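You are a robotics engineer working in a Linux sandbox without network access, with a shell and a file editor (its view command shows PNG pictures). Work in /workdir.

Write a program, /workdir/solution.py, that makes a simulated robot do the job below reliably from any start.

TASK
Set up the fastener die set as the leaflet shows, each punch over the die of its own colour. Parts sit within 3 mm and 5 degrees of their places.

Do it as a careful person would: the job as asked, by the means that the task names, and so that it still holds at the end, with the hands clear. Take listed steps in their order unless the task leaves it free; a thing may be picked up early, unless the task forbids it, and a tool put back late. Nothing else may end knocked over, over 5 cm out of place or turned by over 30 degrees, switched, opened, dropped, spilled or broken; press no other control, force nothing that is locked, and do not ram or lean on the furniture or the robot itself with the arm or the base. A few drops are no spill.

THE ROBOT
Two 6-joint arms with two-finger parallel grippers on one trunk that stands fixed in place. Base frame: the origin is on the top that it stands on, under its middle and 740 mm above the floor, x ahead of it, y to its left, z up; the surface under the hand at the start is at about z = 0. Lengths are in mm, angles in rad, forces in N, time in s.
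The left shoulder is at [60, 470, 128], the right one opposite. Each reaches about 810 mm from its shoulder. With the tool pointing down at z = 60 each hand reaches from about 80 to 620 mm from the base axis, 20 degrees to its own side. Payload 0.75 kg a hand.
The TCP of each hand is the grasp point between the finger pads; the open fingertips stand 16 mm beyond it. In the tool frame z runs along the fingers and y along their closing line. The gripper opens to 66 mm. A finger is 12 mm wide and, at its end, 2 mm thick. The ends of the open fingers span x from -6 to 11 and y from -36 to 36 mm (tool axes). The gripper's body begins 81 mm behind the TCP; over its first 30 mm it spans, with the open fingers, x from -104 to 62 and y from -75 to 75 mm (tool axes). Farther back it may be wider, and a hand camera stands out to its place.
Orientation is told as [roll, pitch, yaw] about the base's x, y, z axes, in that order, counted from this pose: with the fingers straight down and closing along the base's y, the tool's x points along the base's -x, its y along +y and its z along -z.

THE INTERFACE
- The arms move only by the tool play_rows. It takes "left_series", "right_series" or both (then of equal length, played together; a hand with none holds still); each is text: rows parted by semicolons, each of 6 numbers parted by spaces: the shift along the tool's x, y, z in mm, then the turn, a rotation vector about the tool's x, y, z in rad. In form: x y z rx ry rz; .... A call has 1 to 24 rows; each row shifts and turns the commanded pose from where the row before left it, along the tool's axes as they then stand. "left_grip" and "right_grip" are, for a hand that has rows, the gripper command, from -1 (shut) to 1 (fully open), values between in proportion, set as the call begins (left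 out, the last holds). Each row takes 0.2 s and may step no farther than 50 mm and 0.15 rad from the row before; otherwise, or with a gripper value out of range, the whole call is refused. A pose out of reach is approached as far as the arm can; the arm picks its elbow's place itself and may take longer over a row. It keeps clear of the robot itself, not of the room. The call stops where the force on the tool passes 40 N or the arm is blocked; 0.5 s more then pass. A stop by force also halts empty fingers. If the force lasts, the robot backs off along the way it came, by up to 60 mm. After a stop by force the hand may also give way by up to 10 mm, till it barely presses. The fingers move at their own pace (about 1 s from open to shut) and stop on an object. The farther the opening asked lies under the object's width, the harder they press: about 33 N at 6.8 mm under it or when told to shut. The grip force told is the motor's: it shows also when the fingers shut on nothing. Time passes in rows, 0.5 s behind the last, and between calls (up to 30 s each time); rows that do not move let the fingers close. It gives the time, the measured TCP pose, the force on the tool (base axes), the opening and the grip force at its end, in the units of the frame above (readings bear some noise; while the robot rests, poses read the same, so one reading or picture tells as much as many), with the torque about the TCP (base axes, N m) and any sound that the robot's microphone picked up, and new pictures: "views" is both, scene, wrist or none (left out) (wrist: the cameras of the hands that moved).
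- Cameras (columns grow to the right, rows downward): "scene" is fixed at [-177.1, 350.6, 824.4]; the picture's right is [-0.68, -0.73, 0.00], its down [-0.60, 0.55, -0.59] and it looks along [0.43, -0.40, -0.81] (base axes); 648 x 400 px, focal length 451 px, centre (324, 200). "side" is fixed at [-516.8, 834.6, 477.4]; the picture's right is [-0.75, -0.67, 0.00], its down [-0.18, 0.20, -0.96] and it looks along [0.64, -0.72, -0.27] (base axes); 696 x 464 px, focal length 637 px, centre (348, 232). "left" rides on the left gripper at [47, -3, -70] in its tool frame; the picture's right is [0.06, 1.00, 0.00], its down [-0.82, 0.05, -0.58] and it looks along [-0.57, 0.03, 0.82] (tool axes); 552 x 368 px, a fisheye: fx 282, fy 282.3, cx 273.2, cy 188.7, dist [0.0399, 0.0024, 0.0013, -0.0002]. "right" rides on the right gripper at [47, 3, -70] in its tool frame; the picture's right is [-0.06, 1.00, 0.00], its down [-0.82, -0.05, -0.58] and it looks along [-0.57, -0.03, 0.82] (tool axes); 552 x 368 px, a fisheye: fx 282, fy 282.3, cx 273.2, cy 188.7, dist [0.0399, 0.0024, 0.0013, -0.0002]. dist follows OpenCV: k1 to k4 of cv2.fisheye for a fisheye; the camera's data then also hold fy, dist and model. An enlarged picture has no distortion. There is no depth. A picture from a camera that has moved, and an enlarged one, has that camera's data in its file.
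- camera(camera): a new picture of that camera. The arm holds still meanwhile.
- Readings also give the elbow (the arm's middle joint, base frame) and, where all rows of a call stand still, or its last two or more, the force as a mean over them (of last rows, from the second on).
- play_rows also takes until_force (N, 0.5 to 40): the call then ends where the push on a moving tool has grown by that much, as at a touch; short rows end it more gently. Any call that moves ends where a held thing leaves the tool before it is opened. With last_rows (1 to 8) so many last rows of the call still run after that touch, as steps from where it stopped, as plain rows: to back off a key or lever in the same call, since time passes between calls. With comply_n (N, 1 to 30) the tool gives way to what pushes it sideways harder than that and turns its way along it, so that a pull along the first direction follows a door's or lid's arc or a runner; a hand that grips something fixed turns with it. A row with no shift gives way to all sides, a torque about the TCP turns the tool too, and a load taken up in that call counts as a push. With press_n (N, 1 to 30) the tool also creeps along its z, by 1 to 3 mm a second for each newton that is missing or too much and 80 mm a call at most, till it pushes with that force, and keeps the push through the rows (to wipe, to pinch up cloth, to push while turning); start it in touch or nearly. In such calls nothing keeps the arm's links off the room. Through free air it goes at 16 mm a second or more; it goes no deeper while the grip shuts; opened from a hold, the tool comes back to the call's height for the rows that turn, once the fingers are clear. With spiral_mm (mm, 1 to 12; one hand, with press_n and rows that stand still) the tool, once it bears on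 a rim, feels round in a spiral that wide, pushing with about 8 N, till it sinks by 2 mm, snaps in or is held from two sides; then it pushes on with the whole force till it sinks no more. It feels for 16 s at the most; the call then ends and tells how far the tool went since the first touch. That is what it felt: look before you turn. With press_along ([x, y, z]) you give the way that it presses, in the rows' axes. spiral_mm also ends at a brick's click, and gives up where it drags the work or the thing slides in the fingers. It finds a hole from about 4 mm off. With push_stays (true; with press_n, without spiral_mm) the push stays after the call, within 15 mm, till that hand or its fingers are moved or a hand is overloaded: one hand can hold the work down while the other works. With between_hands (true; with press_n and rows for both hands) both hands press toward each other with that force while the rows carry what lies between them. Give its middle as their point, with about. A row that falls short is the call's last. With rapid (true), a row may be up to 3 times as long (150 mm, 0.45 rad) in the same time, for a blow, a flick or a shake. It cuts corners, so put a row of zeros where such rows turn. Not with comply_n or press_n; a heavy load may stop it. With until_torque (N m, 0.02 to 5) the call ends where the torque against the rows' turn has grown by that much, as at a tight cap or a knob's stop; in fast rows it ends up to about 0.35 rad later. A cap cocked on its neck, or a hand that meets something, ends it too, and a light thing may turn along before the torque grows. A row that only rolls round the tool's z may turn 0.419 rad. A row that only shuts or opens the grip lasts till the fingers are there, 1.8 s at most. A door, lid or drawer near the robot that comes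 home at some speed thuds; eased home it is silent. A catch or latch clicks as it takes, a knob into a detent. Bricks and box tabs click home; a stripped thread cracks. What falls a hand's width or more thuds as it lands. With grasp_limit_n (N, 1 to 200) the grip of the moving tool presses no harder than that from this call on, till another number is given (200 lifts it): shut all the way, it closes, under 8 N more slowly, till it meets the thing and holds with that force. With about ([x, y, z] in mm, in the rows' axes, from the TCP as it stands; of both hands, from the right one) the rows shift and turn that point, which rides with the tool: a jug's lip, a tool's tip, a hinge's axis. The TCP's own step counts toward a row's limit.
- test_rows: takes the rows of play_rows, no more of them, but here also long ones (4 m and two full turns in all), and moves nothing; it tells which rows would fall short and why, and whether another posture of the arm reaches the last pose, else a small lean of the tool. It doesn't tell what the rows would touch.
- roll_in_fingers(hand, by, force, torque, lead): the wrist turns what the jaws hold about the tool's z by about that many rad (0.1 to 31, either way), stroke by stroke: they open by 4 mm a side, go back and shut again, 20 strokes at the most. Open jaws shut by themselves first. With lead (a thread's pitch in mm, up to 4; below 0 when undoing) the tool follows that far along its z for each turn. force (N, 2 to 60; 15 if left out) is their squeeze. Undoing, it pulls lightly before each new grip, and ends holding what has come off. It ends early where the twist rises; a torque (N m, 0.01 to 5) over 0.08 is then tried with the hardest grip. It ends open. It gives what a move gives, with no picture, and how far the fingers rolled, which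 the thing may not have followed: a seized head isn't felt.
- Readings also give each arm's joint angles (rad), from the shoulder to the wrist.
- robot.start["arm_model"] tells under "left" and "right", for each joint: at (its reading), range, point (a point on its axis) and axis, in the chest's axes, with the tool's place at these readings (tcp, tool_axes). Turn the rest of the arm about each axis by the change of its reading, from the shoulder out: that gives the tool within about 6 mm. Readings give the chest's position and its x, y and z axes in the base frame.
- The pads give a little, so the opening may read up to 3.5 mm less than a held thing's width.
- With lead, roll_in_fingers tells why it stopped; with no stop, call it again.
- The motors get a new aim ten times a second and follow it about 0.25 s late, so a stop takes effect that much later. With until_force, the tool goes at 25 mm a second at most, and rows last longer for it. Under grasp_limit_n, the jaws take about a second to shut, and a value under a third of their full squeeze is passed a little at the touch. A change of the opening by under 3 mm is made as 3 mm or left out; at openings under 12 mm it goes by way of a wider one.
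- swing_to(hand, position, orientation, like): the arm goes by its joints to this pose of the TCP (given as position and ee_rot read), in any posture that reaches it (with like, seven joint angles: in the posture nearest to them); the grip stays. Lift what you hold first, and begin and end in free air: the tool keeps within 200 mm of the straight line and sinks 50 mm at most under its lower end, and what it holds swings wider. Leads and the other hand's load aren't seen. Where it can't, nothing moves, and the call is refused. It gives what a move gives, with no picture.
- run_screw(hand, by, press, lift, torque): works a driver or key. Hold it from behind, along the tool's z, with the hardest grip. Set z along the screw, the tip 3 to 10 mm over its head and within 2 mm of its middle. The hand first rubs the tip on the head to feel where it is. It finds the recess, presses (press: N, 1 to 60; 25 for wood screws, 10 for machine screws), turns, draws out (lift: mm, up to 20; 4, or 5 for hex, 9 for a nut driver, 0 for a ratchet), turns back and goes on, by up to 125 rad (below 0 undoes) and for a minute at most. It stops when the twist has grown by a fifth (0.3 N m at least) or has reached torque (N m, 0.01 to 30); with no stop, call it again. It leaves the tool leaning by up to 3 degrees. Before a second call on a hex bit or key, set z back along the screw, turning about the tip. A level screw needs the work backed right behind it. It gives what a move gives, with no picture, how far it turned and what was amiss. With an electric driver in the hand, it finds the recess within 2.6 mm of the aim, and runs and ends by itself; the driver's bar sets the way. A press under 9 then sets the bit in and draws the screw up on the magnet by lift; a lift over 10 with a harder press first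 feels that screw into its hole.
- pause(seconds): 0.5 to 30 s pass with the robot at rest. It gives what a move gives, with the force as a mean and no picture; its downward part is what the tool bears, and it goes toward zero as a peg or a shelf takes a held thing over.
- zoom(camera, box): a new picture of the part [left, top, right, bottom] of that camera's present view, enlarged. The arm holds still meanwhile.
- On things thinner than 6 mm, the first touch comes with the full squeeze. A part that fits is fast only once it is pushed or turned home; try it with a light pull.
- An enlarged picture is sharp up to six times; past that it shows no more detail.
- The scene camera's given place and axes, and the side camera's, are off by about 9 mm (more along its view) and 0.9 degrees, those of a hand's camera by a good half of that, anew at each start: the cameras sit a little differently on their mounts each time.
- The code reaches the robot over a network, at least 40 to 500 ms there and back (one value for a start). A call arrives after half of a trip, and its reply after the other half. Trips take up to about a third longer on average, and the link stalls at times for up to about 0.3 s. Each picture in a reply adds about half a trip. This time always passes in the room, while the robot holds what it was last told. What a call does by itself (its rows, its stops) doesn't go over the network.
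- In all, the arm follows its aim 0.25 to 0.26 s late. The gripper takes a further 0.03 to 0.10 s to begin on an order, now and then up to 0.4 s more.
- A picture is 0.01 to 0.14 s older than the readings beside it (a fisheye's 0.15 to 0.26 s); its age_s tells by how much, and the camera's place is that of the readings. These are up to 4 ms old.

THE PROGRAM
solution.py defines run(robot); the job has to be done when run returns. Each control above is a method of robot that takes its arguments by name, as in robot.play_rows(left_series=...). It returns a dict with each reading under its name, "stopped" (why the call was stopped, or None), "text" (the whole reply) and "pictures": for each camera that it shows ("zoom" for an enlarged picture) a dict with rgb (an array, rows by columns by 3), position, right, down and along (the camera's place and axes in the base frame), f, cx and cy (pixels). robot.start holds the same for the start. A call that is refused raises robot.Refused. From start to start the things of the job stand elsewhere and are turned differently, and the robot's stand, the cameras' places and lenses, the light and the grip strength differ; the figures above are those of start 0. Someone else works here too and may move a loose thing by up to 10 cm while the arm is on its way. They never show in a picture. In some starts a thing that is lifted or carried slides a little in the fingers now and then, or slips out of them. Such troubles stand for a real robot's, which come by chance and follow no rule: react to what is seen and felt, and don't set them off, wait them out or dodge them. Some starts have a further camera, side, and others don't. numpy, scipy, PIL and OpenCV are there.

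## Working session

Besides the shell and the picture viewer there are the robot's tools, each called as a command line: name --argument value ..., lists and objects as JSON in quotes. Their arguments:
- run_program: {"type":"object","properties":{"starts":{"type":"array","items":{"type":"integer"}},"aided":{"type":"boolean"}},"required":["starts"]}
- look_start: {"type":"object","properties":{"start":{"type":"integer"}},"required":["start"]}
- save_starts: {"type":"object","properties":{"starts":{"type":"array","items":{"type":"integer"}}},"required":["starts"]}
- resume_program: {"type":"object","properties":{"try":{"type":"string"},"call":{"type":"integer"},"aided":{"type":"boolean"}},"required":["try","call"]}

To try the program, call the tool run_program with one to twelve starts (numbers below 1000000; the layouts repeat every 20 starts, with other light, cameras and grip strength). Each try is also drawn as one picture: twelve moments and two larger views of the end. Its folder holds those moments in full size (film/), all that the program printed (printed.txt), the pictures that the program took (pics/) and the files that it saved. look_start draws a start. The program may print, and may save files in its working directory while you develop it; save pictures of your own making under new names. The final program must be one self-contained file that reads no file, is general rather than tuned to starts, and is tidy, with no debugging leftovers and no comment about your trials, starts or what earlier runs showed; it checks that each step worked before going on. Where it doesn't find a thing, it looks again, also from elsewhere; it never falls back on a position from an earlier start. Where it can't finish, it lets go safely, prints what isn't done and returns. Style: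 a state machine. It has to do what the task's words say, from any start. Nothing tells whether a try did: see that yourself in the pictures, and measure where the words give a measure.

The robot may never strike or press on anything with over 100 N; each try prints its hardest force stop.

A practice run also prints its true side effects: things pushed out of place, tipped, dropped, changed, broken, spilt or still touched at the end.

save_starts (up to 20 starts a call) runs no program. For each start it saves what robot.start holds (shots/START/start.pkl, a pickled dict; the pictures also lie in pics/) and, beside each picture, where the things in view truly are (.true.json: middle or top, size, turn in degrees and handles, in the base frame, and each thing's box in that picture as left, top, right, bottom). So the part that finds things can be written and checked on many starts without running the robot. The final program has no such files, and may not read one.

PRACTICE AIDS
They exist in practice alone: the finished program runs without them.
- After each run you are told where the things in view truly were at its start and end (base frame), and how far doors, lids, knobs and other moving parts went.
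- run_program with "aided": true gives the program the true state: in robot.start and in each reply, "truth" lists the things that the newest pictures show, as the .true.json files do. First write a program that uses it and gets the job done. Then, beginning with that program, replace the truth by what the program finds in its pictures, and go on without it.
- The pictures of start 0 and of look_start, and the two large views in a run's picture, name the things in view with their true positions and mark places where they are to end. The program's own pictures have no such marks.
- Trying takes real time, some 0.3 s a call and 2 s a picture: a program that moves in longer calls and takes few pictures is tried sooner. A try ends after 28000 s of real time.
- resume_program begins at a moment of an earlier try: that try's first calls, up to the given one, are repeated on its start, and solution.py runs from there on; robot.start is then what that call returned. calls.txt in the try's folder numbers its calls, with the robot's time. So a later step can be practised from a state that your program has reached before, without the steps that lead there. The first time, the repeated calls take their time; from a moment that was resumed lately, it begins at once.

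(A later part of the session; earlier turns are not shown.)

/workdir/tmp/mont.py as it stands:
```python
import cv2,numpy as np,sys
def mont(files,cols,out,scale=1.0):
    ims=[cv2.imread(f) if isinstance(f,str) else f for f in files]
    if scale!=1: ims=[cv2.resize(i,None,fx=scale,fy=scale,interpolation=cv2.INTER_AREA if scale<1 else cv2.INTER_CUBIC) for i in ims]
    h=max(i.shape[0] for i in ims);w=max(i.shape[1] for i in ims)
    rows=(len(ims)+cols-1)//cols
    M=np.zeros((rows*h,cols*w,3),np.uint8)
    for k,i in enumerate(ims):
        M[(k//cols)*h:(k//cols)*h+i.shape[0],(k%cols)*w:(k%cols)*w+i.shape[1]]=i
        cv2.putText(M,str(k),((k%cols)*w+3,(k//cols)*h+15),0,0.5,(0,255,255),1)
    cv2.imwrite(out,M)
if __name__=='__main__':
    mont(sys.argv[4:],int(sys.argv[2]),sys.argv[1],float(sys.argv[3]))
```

View /workdir/tmp/m0.png

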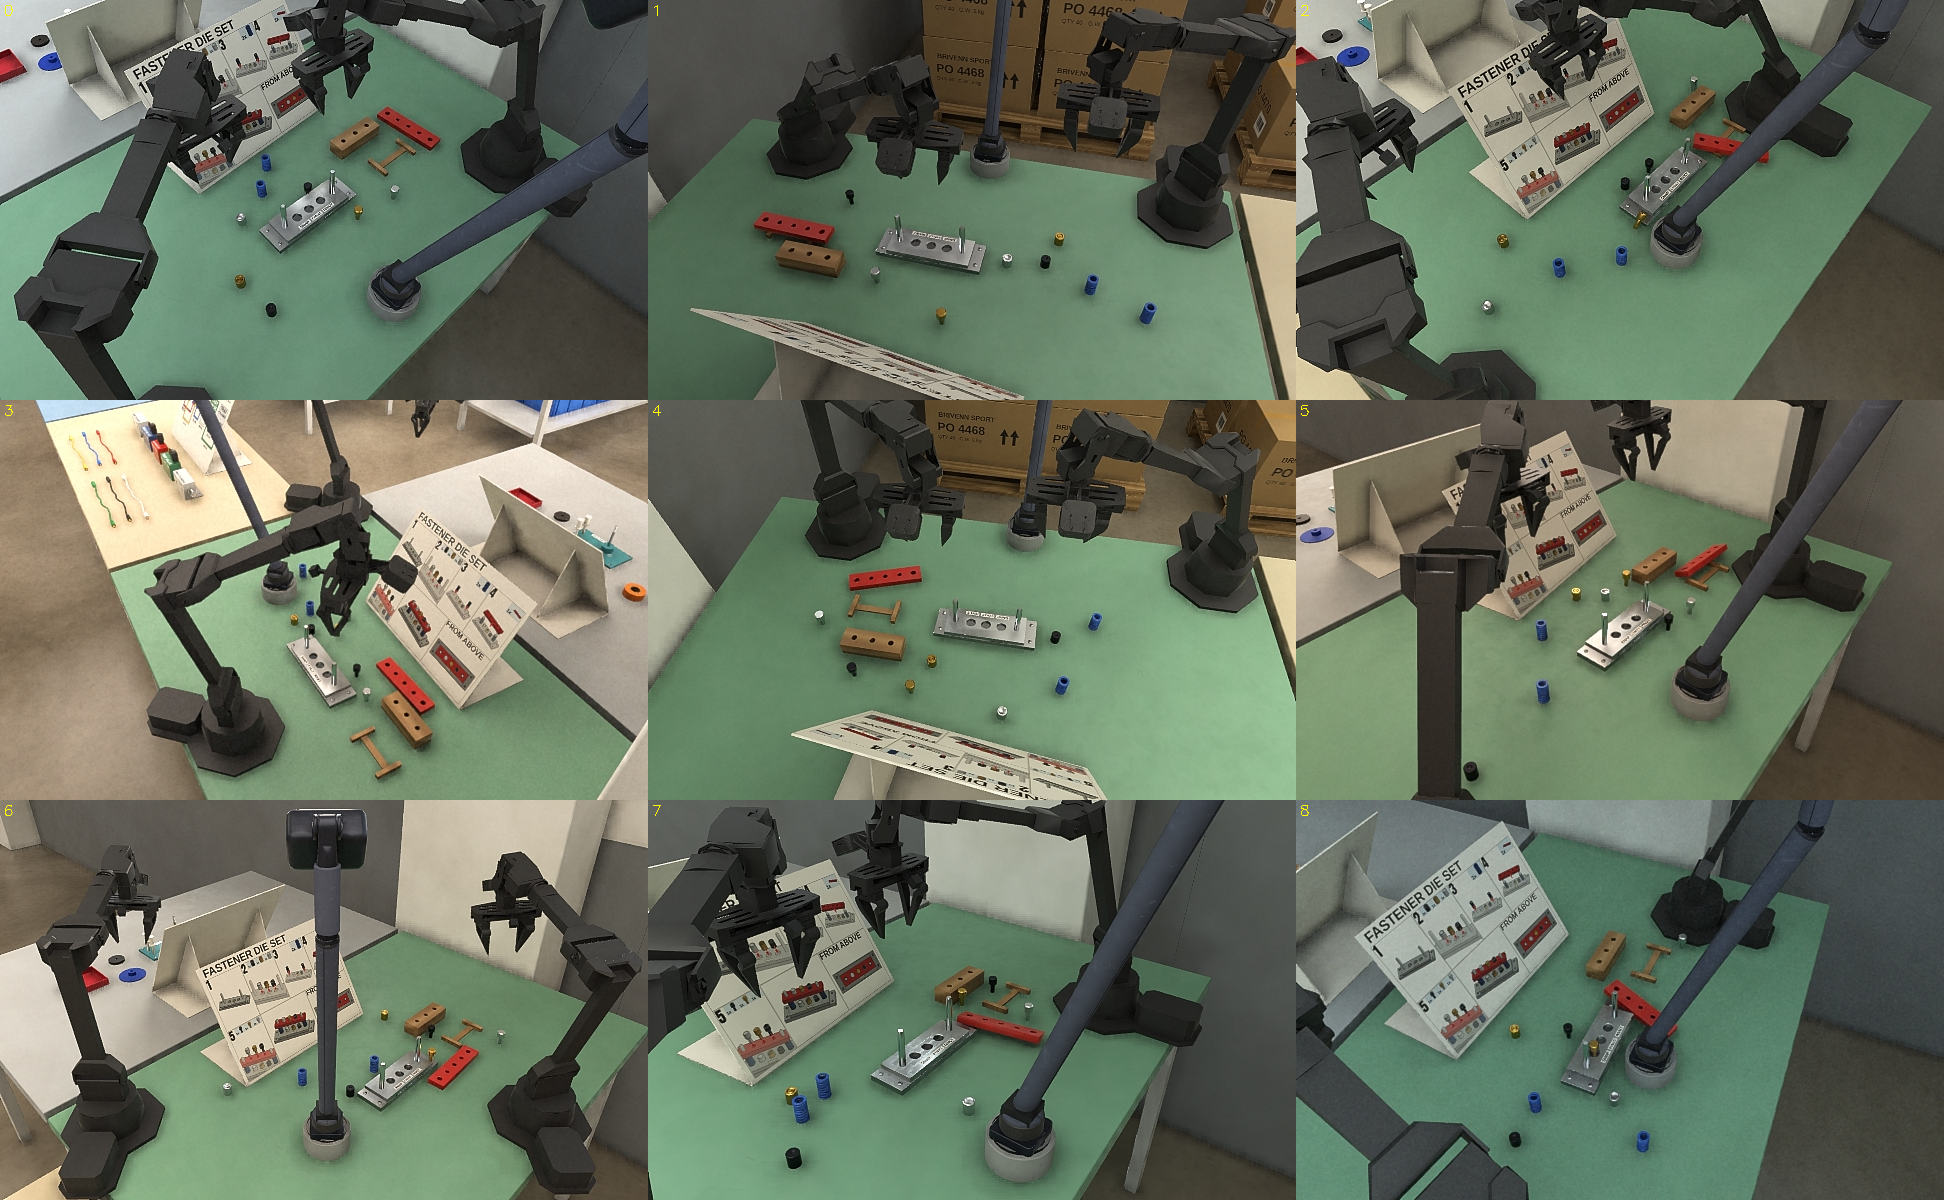

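View /workdir/tmp/m1.png

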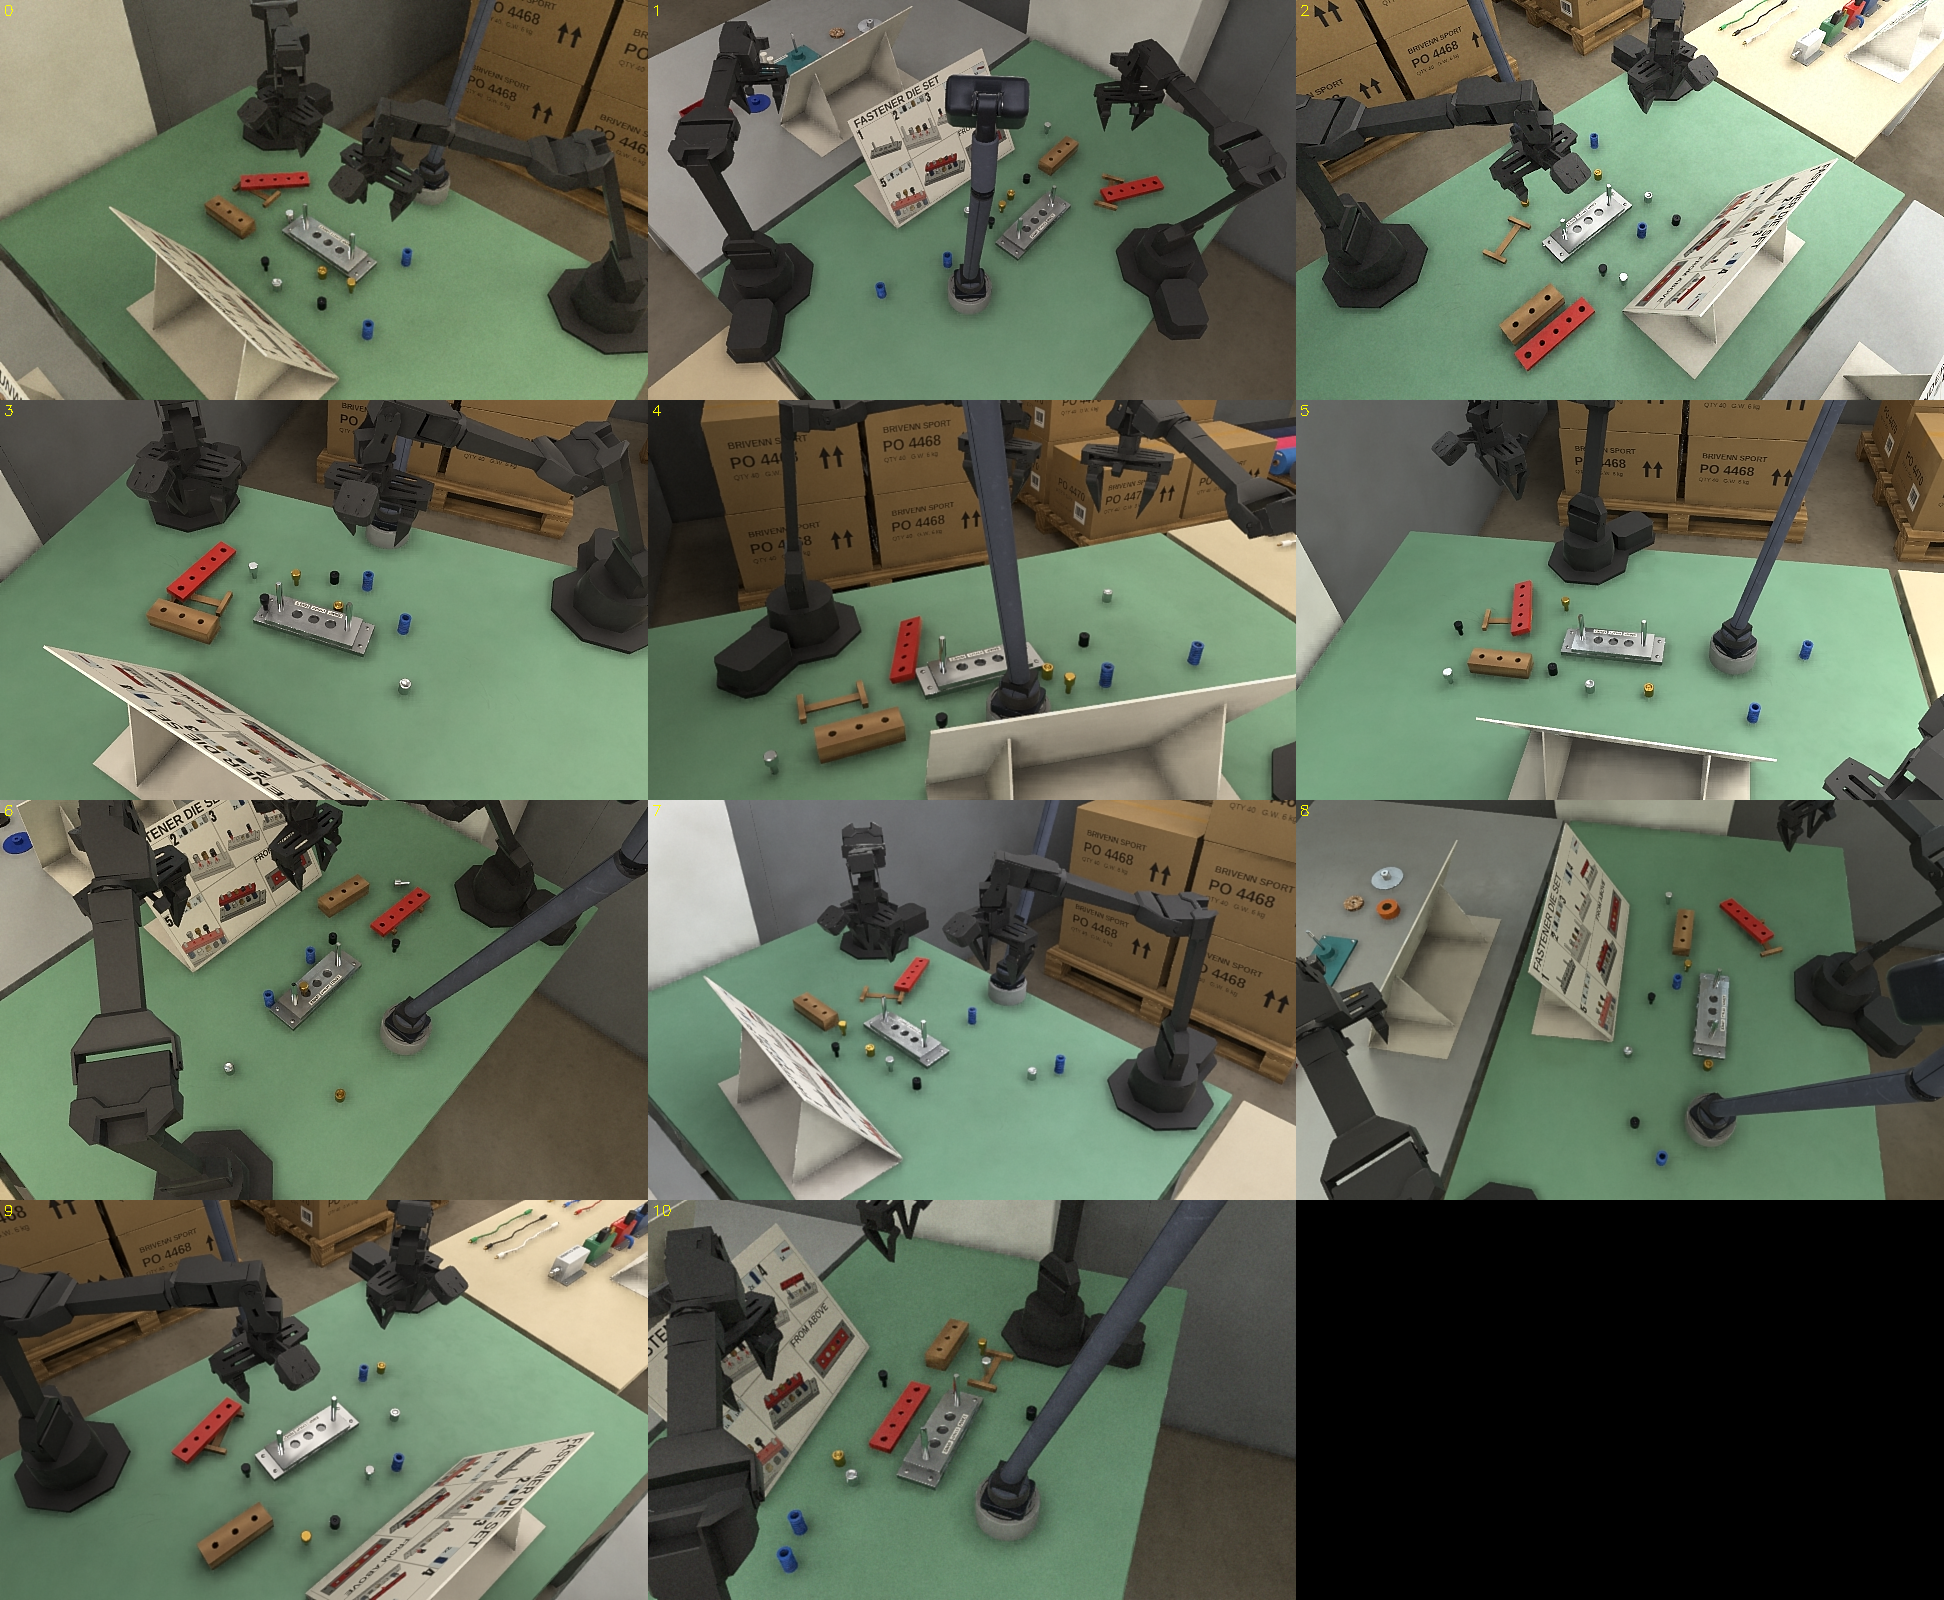

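```bash
cd /workdir; cat > solution.py <<'E'
import numpy as np, cv2
def run(robot):
    def z(n,cam,box):
        r=robot.zoom(camera=cam,box=box)
        p=r['pictures']['zoom']
        print(n,r['text'],{k:(v if k!='rgb' else v.shape) for k,v in p.items()})
    z('a','scene',[50,20,280,260])
    z('a','scene',[70,110,160,190])
    z('a','scene',[110,80,200,170])
    z('a','scene',[150,50,240,130])
    z('a','scene',[180,30,270,110])
    z('a','scene',[110,180,200,260])
    z('a','scene',[160,130,240,210])
    z('a','scene',[200,90,280,170])
    z('a','scene',[250,170,390,300])
    z('a','scene',[200,210,290,270])
    z('a','scene',[200,280,360,370])
E
python3 -c "
import pickle
for i in range(20):
    s=pickle.load(open(f'shots/{i}/start.pkl','rb'))
    print(i,s['left_position'],s['left_ee_rot'],s['right_position'],s['right_ee_rot'],s['chest position'],s['arm_model']['left']['point'][1],s['arm_model']['right']['point'][1])
    for c in s['pictures']:
        p=s['pictures'][c];print('     ',c,p['position'],p['along'],p['f'],p['cx'],p['cy'],p['rgb'].shape,p.get('dist'),p.get('model'))
"
```

```text
0 [316.1, 157.8, 249.6] [0.017, 0.016, -0.005] [273.6, -88.0, 281.1] [-0.019, 0.012, 0.007] [-0.1, -0.0, 127.8] [60.0, 470.0, 0.0] [60.0, -470.0, 0.0]
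      scene [-177.1  350.6  824.4] [ 0.4302 -0.3977 -0.8104] 450.7 324.0 200.0 (400, 648, 3) None None
      right [227.1 -83.9 351.5] [ 0.5647 -0.0462 -0.824 ] 282.0 273.2 188.7 (368, 552, 3) [ 0.0399  0.0024  0.0013 -0.0002] fisheye
      left [270.6 153.7 320.7] [ 0.5611  0.0463 -0.8264] 282.0 273.2 188.7 (368, 552, 3) [ 0.0399  0.0024  0.0013 -0.0002] fisheye
      side [-516.8  834.6  477.4] [ 0.6403 -0.7191 -0.2701] 637.4 348.0 232.0 (464, 696, 3) None None
1 [270.8, 229.6, 304.8] [0.012, 0.012, -0.004] [347.9, -50.1, 248.0] [-0.021, 0.014, 0.009] [-0.0, -0.1, 128.0] [60.0, 470.0, 0.0] [60.0, -470.0, 0.0]
      scene [935.1 178.1 789.4] [-0.6908 -0.1615 -0.7048] 480.6 324.0 200.0 (400, 648, 3) None None
      right [301.6 -45.7 318.7] [ 0.5629 -0.0471 -0.8252] 282.0 273.2 188.7 (368, 552, 3) [ 0.0399  0.0024  0.0013 -0.0002] fisheye
      left [225.  225.7 376.1] [ 0.5651  0.042  -0.8239] 282.0 273.2 188.7 (368, 552, 3) [ 0.0399  0.0024  0.0013 -0.0002] fisheye
      side [181.8 839.3 481. ] [ 0.121  -0.8676 -0.4823] 637.4 348.0 232.0 (464, 696, 3) None None
2 [344.9, 332.6, 251.1] [0.01, 0.017, -0.003] [284.6, -33.9, 248.4] [-0.021, 0.014, 0.01] [-0.1, -0.1, 128.0] [60.0, 470.0, 0.0] [60.0, -470.0, 0.0]
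      scene [-224.8  463.7  854.1] [ 0.3928 -0.4487 -0.8027] 487.7 324.0 200.0 (400, 648, 3) None None
      right [238.4 -29.7 318.9] [ 0.5647 -0.0452 -0.8241] 282.0 273.2 188.7 (368, 552, 3) [ 0.0399  0.0024  0.0013 -0.0002] fisheye
      left [298.3 328.8 321.8] [ 0.561   0.0415 -0.8268] 282.0 273.2 188.7 (368, 552, 3) [ 0.0399  0.0024  0.0013 -0.0002] fisheye
      side [281.3 801.4 414.8] [-0.2166 -0.9122 -0.3478] 538.1 348.0 232.0 (464, 696, 3) None None
3 [299.9, 469.4, 323.9] [0.001, 0.017, 0.0] [287.0, -430.2, 374.7] [-0.004, 0.016, 0.002] [0.1, 0.1, 128.0] [60.0, 470.0, 0.0] [60.0, -470.0, 0.0]
      scene [  450.9 -1090.8  1016.9] [-0.1981  0.7266 -0.6578] 549.5 324.0 200.0 (400, 648, 3) None None
      right [ 241.1 -426.8  445.6] [ 0.5605 -0.0355 -0.8273] 282.0 273.2 188.7 (368, 552, 3) [ 0.0399  0.0024  0.0013 -0.0002] fisheye
      left [254.8 465.9 395.2] [ 0.5592  0.0362 -0.8283] 282.0 273.2 188.7 (368, 552, 3) [ 0.0399  0.0024  0.0013 -0.0002] fisheye
      side [ 513.  -976.9  415.2] [-0.3676  0.8786 -0.305 ] 637.4 348.0 232.0 (464, 696, 3) None None
4 [282.6, 61.0, 290.1] [0.021, 0.01, -0.007] [296.6, -191.2, 250.0] [-0.016, 0.014, 0.005] [-0.0, 0.1, 128.0] [60.0, 470.0, 0.0] [60.0, -470.0, 0.0]
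      scene [852.8 -24.6 804.9] [-0.621  -0.1097 -0.7761] 432.9 324.0 200.0 (400, 648, 3) None None
      right [ 250.2 -187.6  320.6] [ 0.5617 -0.0434 -0.8262] 282.0 273.2 188.7 (368, 552, 3) [ 0.0399  0.0024  0.0013 -0.0002] fisheye
      left [236.7  56.4 361.1] [ 0.5655  0.0482 -0.8234] 282.0 273.2 188.7 (368, 552, 3) [ 0.0399  0.0024  0.0013 -0.0002] fisheye
      side [-1.000e-01 -8.133e+02  4.873e+02] [ 0.3367  0.8148 -0.472 ] 617.4 348.0 232.0 (464, 696, 3) None None
5 [344.6, 76.6, 249.0] [0.017, 0.014, -0.005] [288.2, -205.7, 295.4] [-0.012, 0.012, 0.005] [0.1, 0.1, 127.9] [60.0, 470.0, 0.0] [60.0, -470.0, 0.0]
      scene [-260.4  556.3  659.3] [ 0.493  -0.6299 -0.6002] 493.9 324.0 200.0 (400, 648, 3) None None
      right [ 242.  -201.9  365.8] [ 0.5642 -0.0423 -0.8246] 282.0 273.2 188.7 (368, 552, 3) [ 0.0399  0.0024  0.0013 -0.0002] fisheye
      left [298.6  72.3 320. ] [ 0.5635  0.0446 -0.8249] 282.0 273.2 188.7 (368, 552, 3) [ 0.0399  0.0024  0.0013 -0.0002] fisheye
      side [ 752.  1041.4  407.6] [-0.4831 -0.8395 -0.2488] 637.4 348.0 232.0 (464, 696, 3) None None
6 [396.0, 468.6, 290.1] [0.002, 0.019, 0.0] [318.9, -408.7, 296.0] [-0.004, 0.017, 0.0] [-0.2, 0.1, 127.9] [60.0, 470.0, 0.0] [60.0, -470.0, 0.0]
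      scene [-801.1    5.1  909.1] [ 0.8197 -0.0055 -0.5727] 549.5 324.0 200.0 (400, 648, 3) None None
      right [ 272.8 -405.   366.8] [ 0.5589 -0.038  -0.8284] 282.0 273.2 188.7 (368, 552, 3) [ 0.0399  0.0024  0.0013 -0.0002] fisheye
      left [351.  465.1 361.3] [ 0.5574  0.035  -0.8295] 282.0 273.2 188.7 (368, 552, 3) [ 0.0399  0.0024  0.0013 -0.0002] fisheye
      side [ 316.6 -989.9  412.8] [-0.1372  0.9342 -0.3293] 574.5 348.0 232.0 (464, 696, 3) None None
7 [328.6, 130.0, 249.6] [0.017, 0.014, -0.005] [330.5, -120.6, 249.4] [-0.015, 0.016, 0.01] [-0.0, 0.0, 128.0] [60.0, 470.0, 0.0] [60.0, -470.0, 0.0]
      scene [-233.1  499.3  588.4] [ 0.4862 -0.7056 -0.5154] 522.1 324.0 200.0 (400, 648, 3) None None
      right [ 284.3 -116.8  320.1] [ 0.5613 -0.0427 -0.8265] 282.0 273.2 188.7 (368, 552, 3) [ 0.0399  0.0024  0.0013 -0.0002] fisheye
      left [282.8 126.1 320.9] [ 0.5621  0.0441 -0.8259] 282.0 273.2 188.7 (368, 552, 3) [ 0.0399  0.0024  0.0013 -0.0002] fisheye
      side [ 121.  -843.1  507.9] [ 0.0859  0.8653 -0.4938] 637.4 348.0 232.0 (464, 696, 3) None None
8 [306.3, 417.2, 343.9] [0.006, 0.017, 0.0] [299.9, -468.9, 323.6] [-0.002, 0.018, -0.002] [0.0, 0.1, 128.1] [60.0, 470.0, 0.0] [60.0, -470.0, 0.0]
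      scene [-174.3  588.4  901. ] [ 0.2559 -0.5925 -0.7639] 549.5 324.0 200.0 (400, 648, 3) None None
      right [ 253.9 -465.4  394.3] [ 0.5603 -0.0363 -0.8275] 282.0 273.2 188.7 (368, 552, 3) [ 0.0399  0.0024  0.0013 -0.0002] fisheye
      left [261.  413.4 415.3] [ 0.5607  0.0387 -0.8271] 282.0 273.2 188.7 (368, 552, 3) [ 0.0399  0.0024  0.0013 -0.0002] fisheye
      side [-412.3  784.9  386.1] [ 0.6283 -0.7423 -0.2328] 637.4 348.0 232.0 (464, 696, 3) None None
9 [341.6, 89.4, 249.0] [0.019, 0.014, -0.005] [312.8, -163.1, 250.1] [-0.016, 0.016, 0.007] [-0.1, 0.1, 128.1] [60.0, 470.0, 0.0] [60.0, -470.0, 0.0]
      scene [933.9 500.  934.8] [-0.5423 -0.475  -0.693 ] 549.5 324.0 200.0 (400, 648, 3) None None
      right [ 266.6 -158.9  320.6] [ 0.5614 -0.0439 -0.8264] 282.0 273.2 188.7 (368, 552, 3) [ 0.0399  0.0024  0.0013 -0.0002] fisheye
      left [295.9  85.  320.4] [ 0.5623  0.0459 -0.8256] 282.0 273.2 188.7 (368, 552, 3) [ 0.0399  0.0024  0.0013 -0.0002] fisheye
      side [-180.7  517.5  328.5] [ 0.6461 -0.7365 -0.2002] 627.1 348.0 232.0 (464, 696, 3) None None
10 [394.7, 470.7, 244.6] [0.002, 0.021, -0.005] [293.7, -367.9, 251.3] [-0.009, 0.017, 0.002] [0.1, 0.1, 128.1] [60.0, 470.0, 0.0] [60.0, -470.0, 0.0]
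      scene [-617.1   55.6 1127.2] [ 0.6293 -0.0344 -0.7764] 549.5 324.0 200.0 (400, 648, 3) None None
      right [ 247.6 -364.2  321.9] [ 0.5593 -0.0419 -0.8279] 282.0 273.2 188.7 (368, 552, 3) [ 0.0399  0.0024  0.0013 -0.0002] fisheye
      left [349.6 467.7 316.3] [ 0.5572  0.0318 -0.8297] 282.0 273.2 188.7 (368, 552, 3) [ 0.0399  0.0024  0.0013 -0.0002] fisheye
      side [ 349.5 -971.5  342.5] [-0.1366  0.9547 -0.2643] 541.5 348.0 232.0 (464, 696, 3) None None
11 [322.1, 144.9, 274.1] [0.018, 0.016, -0.006] [314.5, -158.9, 250.3] [-0.016, 0.014, 0.007] [-0.0, 0.0, 128.0] [60.0, 470.0, 0.0] [60.0, -470.0, 0.0]
      scene [ 738.9 -378.   833.1] [-0.4076  0.3988 -0.8215] 412.2 324.0 200.0 (400, 648, 3) None None
      right [ 268.3 -154.8  320.6] [ 0.5623 -0.0427 -0.8259] 282.0 273.2 188.7 (368, 552, 3) [ 0.0399  0.0024  0.0013 -0.0002] fisheye
      left [276.6 140.7 345.2] [ 0.561   0.047  -0.8264] 282.0 273.2 188.7 (368, 552, 3) [ 0.0399  0.0024  0.0013 -0.0002] fisheye
      side [-202.1 -788.3  397.3] [ 0.5936  0.7577 -0.2711] 637.4 348.0 232.0 (464, 696, 3) None None
12 [286.3, 33.2, 248.5] [0.021, 0.013, -0.007] [340.0, -243.0, 250.4] [-0.014, 0.017, 0.004] [-0.1, -0.0, 128.2] [60.0, 470.0, 0.0] [60.0, -470.0, 0.0]
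      scene [851.8 157.2 738.1] [-0.6185 -0.2234 -0.7533] 483.8 324.0 200.0 (400, 648, 3) None None
      right [ 293.9 -238.8  321. ] [ 0.5605 -0.0437 -0.827 ] 282.0 273.2 188.7 (368, 552, 3) [ 0.0399  0.0024  0.0013 -0.0002] fisheye
      left [240.3  29.1 319.6] [ 0.5649  0.0487 -0.8237] 282.0 273.2 188.7 (368, 552, 3) [ 0.0399  0.0024  0.0013 -0.0002] fisheye
      side [-443.3 -550.4  351.3] [ 0.7652  0.6064 -0.2163] 637.4 348.0 232.0 (464, 696, 3) None None
13 [310.6, 169.5, 250.0] [0.016, 0.01, -0.005] [346.8, -58.1, 248.7] [-0.019, 0.014, 0.009] [0.1, -0.0, 128.0] [60.0, 470.0, 0.0] [60.0, -470.0, 0.0]
      scene [-585.6 -202.5  648. ] [ 0.7584  0.3457 -0.5526] 542.0 324.0 200.0 (400, 648, 3) None None
      right [300.4 -53.8 319.2] [ 0.5627 -0.0438 -0.8255] 282.0 273.2 188.7 (368, 552, 3) [ 0.0399  0.0024  0.0013 -0.0002] fisheye
      left [264.4 165.5 321.1] [ 0.5647  0.0444 -0.8241] 282.0 273.2 188.7 (368, 552, 3) [ 0.0399  0.0024  0.0013 -0.0002] fisheye
      side [ 986.3 -129.   437.8] [-0.9212  0.1929 -0.3379] 606.2 348.0 232.0 (464, 696, 3) None None
14 [299.9, 468.9, 324.2] [0.0, 0.014, -0.009] [282.7, -385.8, 350.4] [-0.007, 0.012, 0.002] [-0.2, -0.2, 128.1] [60.0, 470.0, 0.0] [60.0, -470.0, 0.0]
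      scene [633.1 490.3 925.9] [-0.4181 -0.5851 -0.6949] 549.5 324.0 200.0 (400, 648, 3) None None
      right [ 236.2 -382.   421. ] [ 0.5629 -0.0392 -0.8256] 282.0 273.2 188.7 (368, 552, 3) [ 0.0399  0.0024  0.0013 -0.0002] fisheye
      left [254.1 466.2 395.3] [ 0.562   0.029  -0.8267] 282.0 273.2 188.7 (368, 552, 3) [ 0.0399  0.0024  0.0013 -0.0002] fisheye
      side [  423.7 -1002.3   360.1] [-0.2102  0.9448 -0.2512] 614.6 348.0 232.0 (464, 696, 3) None None
15 [311.8, 279.9, 337.6] [0.012, 0.016, -0.001] [285.5, -23.4, 248.0] [-0.023, 0.012, 0.01] [-0.0, -0.0, 127.9] [60.0, 470.0, 0.0] [60.0, -470.0, 0.0]
      scene [-165.1  440.5  882.3] [ 0.3395 -0.3752 -0.8625] 469.4 324.0 200.0 (400, 648, 3) None None
      right [238.8 -19.2 318.2] [ 0.564  -0.0472 -0.8244] 282.0 273.2 188.7 (368, 552, 3) [ 0.0399  0.0024  0.0013 -0.0002] fisheye
      left [266.4 276.1 408.9] [ 0.5609  0.0431 -0.8268] 282.0 273.2 188.7 (368, 552, 3) [ 0.0399  0.0024  0.0013 -0.0002] fisheye
      side [-417.3 -659.6  466.8] [ 0.5393  0.7768 -0.325 ] 637.4 348.0 232.0 (464, 696, 3) None None
16 [292.1, 201.3, 309.0] [0.016, 0.012, -0.003] [341.5, -82.0, 248.7] [-0.019, 0.014, 0.009] [0.0, 0.0, 127.9] [60.0, 470.0, 0.0] [60.0, -470.0, 0.0]
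      scene [954.9 731.1 862.3] [-0.5951 -0.5337 -0.6009] 549.5 324.0 200.0 (400, 648, 3) None None
      right [295.  -77.9 319.3] [ 0.5628 -0.0436 -0.8255] 282.0 273.2 188.7 (368, 552, 3) [ 0.0399  0.0024  0.0013 -0.0002] fisheye
      left [246.  196.9 380.1] [ 0.5646  0.0453 -0.8241] 282.0 273.2 188.7 (368, 552, 3) [ 0.0399  0.0024  0.0013 -0.0002] fisheye
      side [-420.4 -580.5  364.9] [ 0.6528  0.7116 -0.2598] 608.5 348.0 232.0 (464, 696, 3) None None
17 [395.8, 469.0, 276.5] [0.002, 0.021, -0.007] [321.3, -485.3, 282.8] [0.0, 0.018, 0.004] [0.1, 0.2, 128.1] [60.0, 470.0, 0.0] [60.0, -470.0, 0.0]
      scene [-130.2  314.2  984.1] [ 0.418  -0.3028 -0.8565] 461.5 324.0 200.0 (400, 648, 3) None None
      right [ 275.5 -482.1  353.8] [ 0.5606 -0.0326 -0.8274] 282.0 273.2 188.7 (368, 552, 3) [ 0.0399  0.0024  0.0013 -0.0002] fisheye
      left [350.6 466.1 347.9] [ 0.5577  0.0326 -0.8295] 282.0 273.2 188.7 (368, 552, 3) [ 0.0399  0.0024  0.0013 -0.0002] fisheye
      side [-565.2  189.   528.2] [ 0.8754 -0.2093 -0.4357] 503.3 348.0 232.0 (464, 696, 3) None None
18 [321.9, 145.3, 249.5] [0.017, 0.014, -0.007] [318.2, -150.5, 249.4] [-0.017, 0.016, 0.007] [0.0, 0.0, 128.0] [60.0, 470.0, 0.0] [60.0, -470.0, 0.0]
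      scene [ 735.4 -359.6  785. ] [-0.4909  0.3997 -0.7741] 435.4 324.0 200.0 (400, 648, 3) None None
      right [ 271.9 -146.5  320.2] [ 0.5616 -0.044  -0.8262] 282.0 273.2 188.7 (368, 552, 3) [ 0.0399  0.0024  0.0013 -0.0002] fisheye
      left [276.2 141.4 320.9] [ 0.5628  0.0447 -0.8253] 282.0 273.2 188.7 (368, 552, 3) [ 0.0399  0.0024  0.0013 -0.0002] fisheye
      side [ 158.6 -782.5  502.9] [ 0.2401  0.8409 -0.485 ] 637.4 348.0 232.0 (464, 696, 3) None None
19 [339.7, 95.7, 248.7] [0.017, 0.014, -0.005] [270.3, -228.0, 307.7] [-0.016, 0.016, 0.004] [-0.0, 0.0, 128.0] [60.0, 470.0, 0.0] [60.0, -470.0, 0.0]
      scene [-137.1  487.7  753.2] [ 0.2573 -0.6628 -0.7033] 547.8 324.0 200.0 (400, 648, 3) None None
      right [ 224.2 -223.9  378.3] [ 0.5607 -0.0448 -0.8268] 282.0 273.2 188.7 (368, 552, 3) [ 0.0399  0.0024  0.0013 -0.0002] fisheye
      left [297.8  91.5 314.6] [ 0.5623  0.0459 -0.8257] 282.0 273.2 188.7 (368, 552, 3) [ 0.0399  0.0024  0.0013 -0.0002] fisheye
      side [-636.   773.9  551.3] [ 0.6081 -0.7338 -0.3029] 637.4 348.0 232.0 (464, 696, 3) None None
```

run_program --starts '[8]' --aided true

```text
start 8: the program ran to its end; ended at 6 s after 11 calls; force stops 0; side effects: none; picture: runs/002_start8/film.png
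truly, at the start (base frame, mm): snap die middle [34.0, 100.0, 12.0], turned 111.0 degrees; snap punch middle [53.0, -350.0, 19.0], turned -123.0 degrees; eyelet die middle [284.0, 34.0, 12.0], turned 146.0 degrees; eyelet punch middle [110.0, 23.0, 31.0], turned 100.0 degrees; rivet die middle [163.0, 244.0, 12.0], turned -13.0 degrees; rivet punch middle [181.0, -4.0, 19.0], turned -22.0 degrees; die spring middle [163.0, 168.0, 20.0], turned -33.0 degrees; die spring middle [-47.0, 163.0, 20.0], turned 10.0 degrees; punch plate middle [69.0, -119.0, 18.0], turned -19.0 degrees; punch holder middle [200.0, -240.0, 17.0], turned -90.0 degrees; plate rest middle [100.0, -270.0, 6.0], turned -90.0 degrees
truly, at the end (base frame, mm): snap die middle [34.0, 100.0, 12.0], turned 111.0 degrees; snap punch middle [53.0, -350.0, 19.0], turned -123.0 degrees; eyelet die middle [284.0, 34.0, 12.0], turned 146.0 degrees; eyelet punch middle [110.0, 23.0, 31.0], turned 100.0 degrees; rivet die middle [163.0, 244.0, 12.0], turned -13.0 degrees; rivet punch middle [181.0, -4.0, 19.0], turned -22.0 degrees; die spring middle [163.0, 168.0, 20.0], turned -33.0 degrees; die spring middle [-47.0, 163.0, 20.0], turned 10.0 degrees; punch plate middle [69.0, -119.0, 18.0], turned -19.0 degrees; punch holder middle [200.0, -240.0, 17.0], turned -90.0 degrees; plate rest middle [100.0, -270.0, 6.0], turned -90.0 degrees
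1075.1, 'cy': 533.3, 'age_s': 0.095, 'rgb': (400, 648, 3)}
a 5.00 times; it has an f, cx and cy of its own {'position': array([-174.3,  588.4,  901. ]), 'right': array([-0.9181, -0.3965,  0.    ]), 'down': array([-0.3028,  0.7013, -0.6454]), 'along': array([ 0.2559, -0.5925, -0.7639]), 'f': 2747.5, 'cx': 969.0, 'cy': 750.0, 'age_s': 0.081, 'rgb': (400, 648, 3)}
a 5.00 times; it has an f, cx and cy of its own {'position': array([-174.3,  588.4,  901. ]), 'right': array([-0.9181, -0.3965,  0.    ]), 'down': array([-0.3028,  0.7013, -0.6454]), 'along': array([ 0.2559, -0.5925, -0.7639]), 'f': 2747.5, 'cx': 819.0, 'cy': 850.0, 'age_s': 0.077, 'rgb': (400, 648, 3)}
a 5.00 times; it has an f, cx and cy of its own {'position': array([-174.3,  588.4,  901. ]), 'right': array([-0.9181, -0.3965,  0.    ]), 'down': array([-0.3028,  0.7013, -0.6454]), 'along': array([ 0.2559, -0.5925, -0.7639]), 'f': 2747.5, 'cx': 1169.0, 'cy': 100.0, 'age_s': 0.106, 'rgb': (400, 648, 3)}
a 5.00 times; it has an f, cx and cy of its own {'position': array([-174.3,  588.4,  901. ]), 'right': array([-0.9181, -0.3965,  0.    ]), 'down': array([-0.3028,  0.7013, -0.6454]), 'along': array([ 0.2559, -0.5925, -0.7639]), 'f': 2747.5, 'cx': 944.0, 'cy': 350.0, 'age_s': 0.102, 'rgb': (400, 648, 3)}
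a 5.00 times; it has an f, cx and cy of its own {'position': array([-174.3,  588.4,  901. ]), 'right': array([-0.9181, -0.3965,  0.    ]), 'down': array([-0.3028,  0.7013, -0.6454]), 'along': array([ 0.2559, -0.5925, -0.7639]), 'f': 2747.5, 'cx': 744.0, 'cy': 550.0, 'age_s': 0.079, 'rgb': (400, 648, 3)}
a 3.08 times; it has an f, cx and cy of its own {'position': array([-174.3,  588.4,  901. ]), 'right': array([-0.9181, -0.3965,  0.    ]), 'down': array([-0.3028,  0.7013, -0.6454]), 'along': array([ 0.2559, -0.5925, -0.7639]), 'f': 1690.8, 'cx': 336.3, 'cy': 92.3, 'age_s': 0.081, 'rgb': (400, 648, 3)}
a 6.67 times; it has an f, cx and cy of its own {'position': array([-174.3,  588.4,  901. ]), 'right': array([-0.9181, -0.3965,  0.    ]), 'down': array([-0.3028,  0.7013, -0.6454]), 'along': array([ 0.2559, -0.5925, -0.7639]), 'f': 3663.3, 'cx': 850.7, 'cy': -66.7, 'age_s': 0.094, 'rgb': (400, 648, 3)}
a 4.05 times; it has an f, cx and cy of its own {'position': array([-174.3,  588.4,  901. ]), 'right': array([-0.9181, -0.3965,  0.    ]), 'down': array([-0.3028,  0.7013, -0.6454]), 'along': array([ 0.2559, -0.5925, -0.7639]), 'f': 2225.5, 'cx': 502.2, 'cy': -306.2, 'age_s': 0.097, 'rgb': (400, 648, 3)}
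```

```bash
cd /workdir; ls -R runs | head -60; cat runs/002_start8/calls.txt; python3 tmp/mont.py tmp/m0.png 3 1 runs/002_start8/pics/*zoom*.png
```

```text
runs:
002_start8

runs/002_start8:
calls.txt
film
film.png
pics
printed.txt
solution.py

runs/002_start8/film:
00_0s.png
01_0s.png
02_0s.png
03_5s.png
04_5s.png
05_5s.png
06_5s.png
07_5s.png
08_5s.png
09_6s.png
10_6s.png
11_6s.png

runs/002_start8/pics:
000_left.json
000_left.png
000_right.json
000_right.png
000_scene.json
000_scene.png
000_side.json
000_side.png
001_zoom.json
001_zoom.png
002_zoom.json
002_zoom.png
003_zoom.json
003_zoom.png
004_zoom.json
004_zoom.png
005_zoom.json
005_zoom.png
006_zoom.json
006_zoom.png
007_zoom.json
007_zoom.png
008_zoom.json
008_zoom.png
009_zoom.json
009_zoom.png
010_zoom.json
010_zoom.png
011_zoom.json
011_zoom.png
1 0.2 s zoom
2 0.7 s zoom
3 1.2 s zoom
4 1.7 s zoom
5 2.2 s zoom
6 2.9 s zoom
7 3.4 s zoom
8 3.9 s zoom
9 4.4 s zoom
10 4.8 s zoom
11 5.3 s zoom
```

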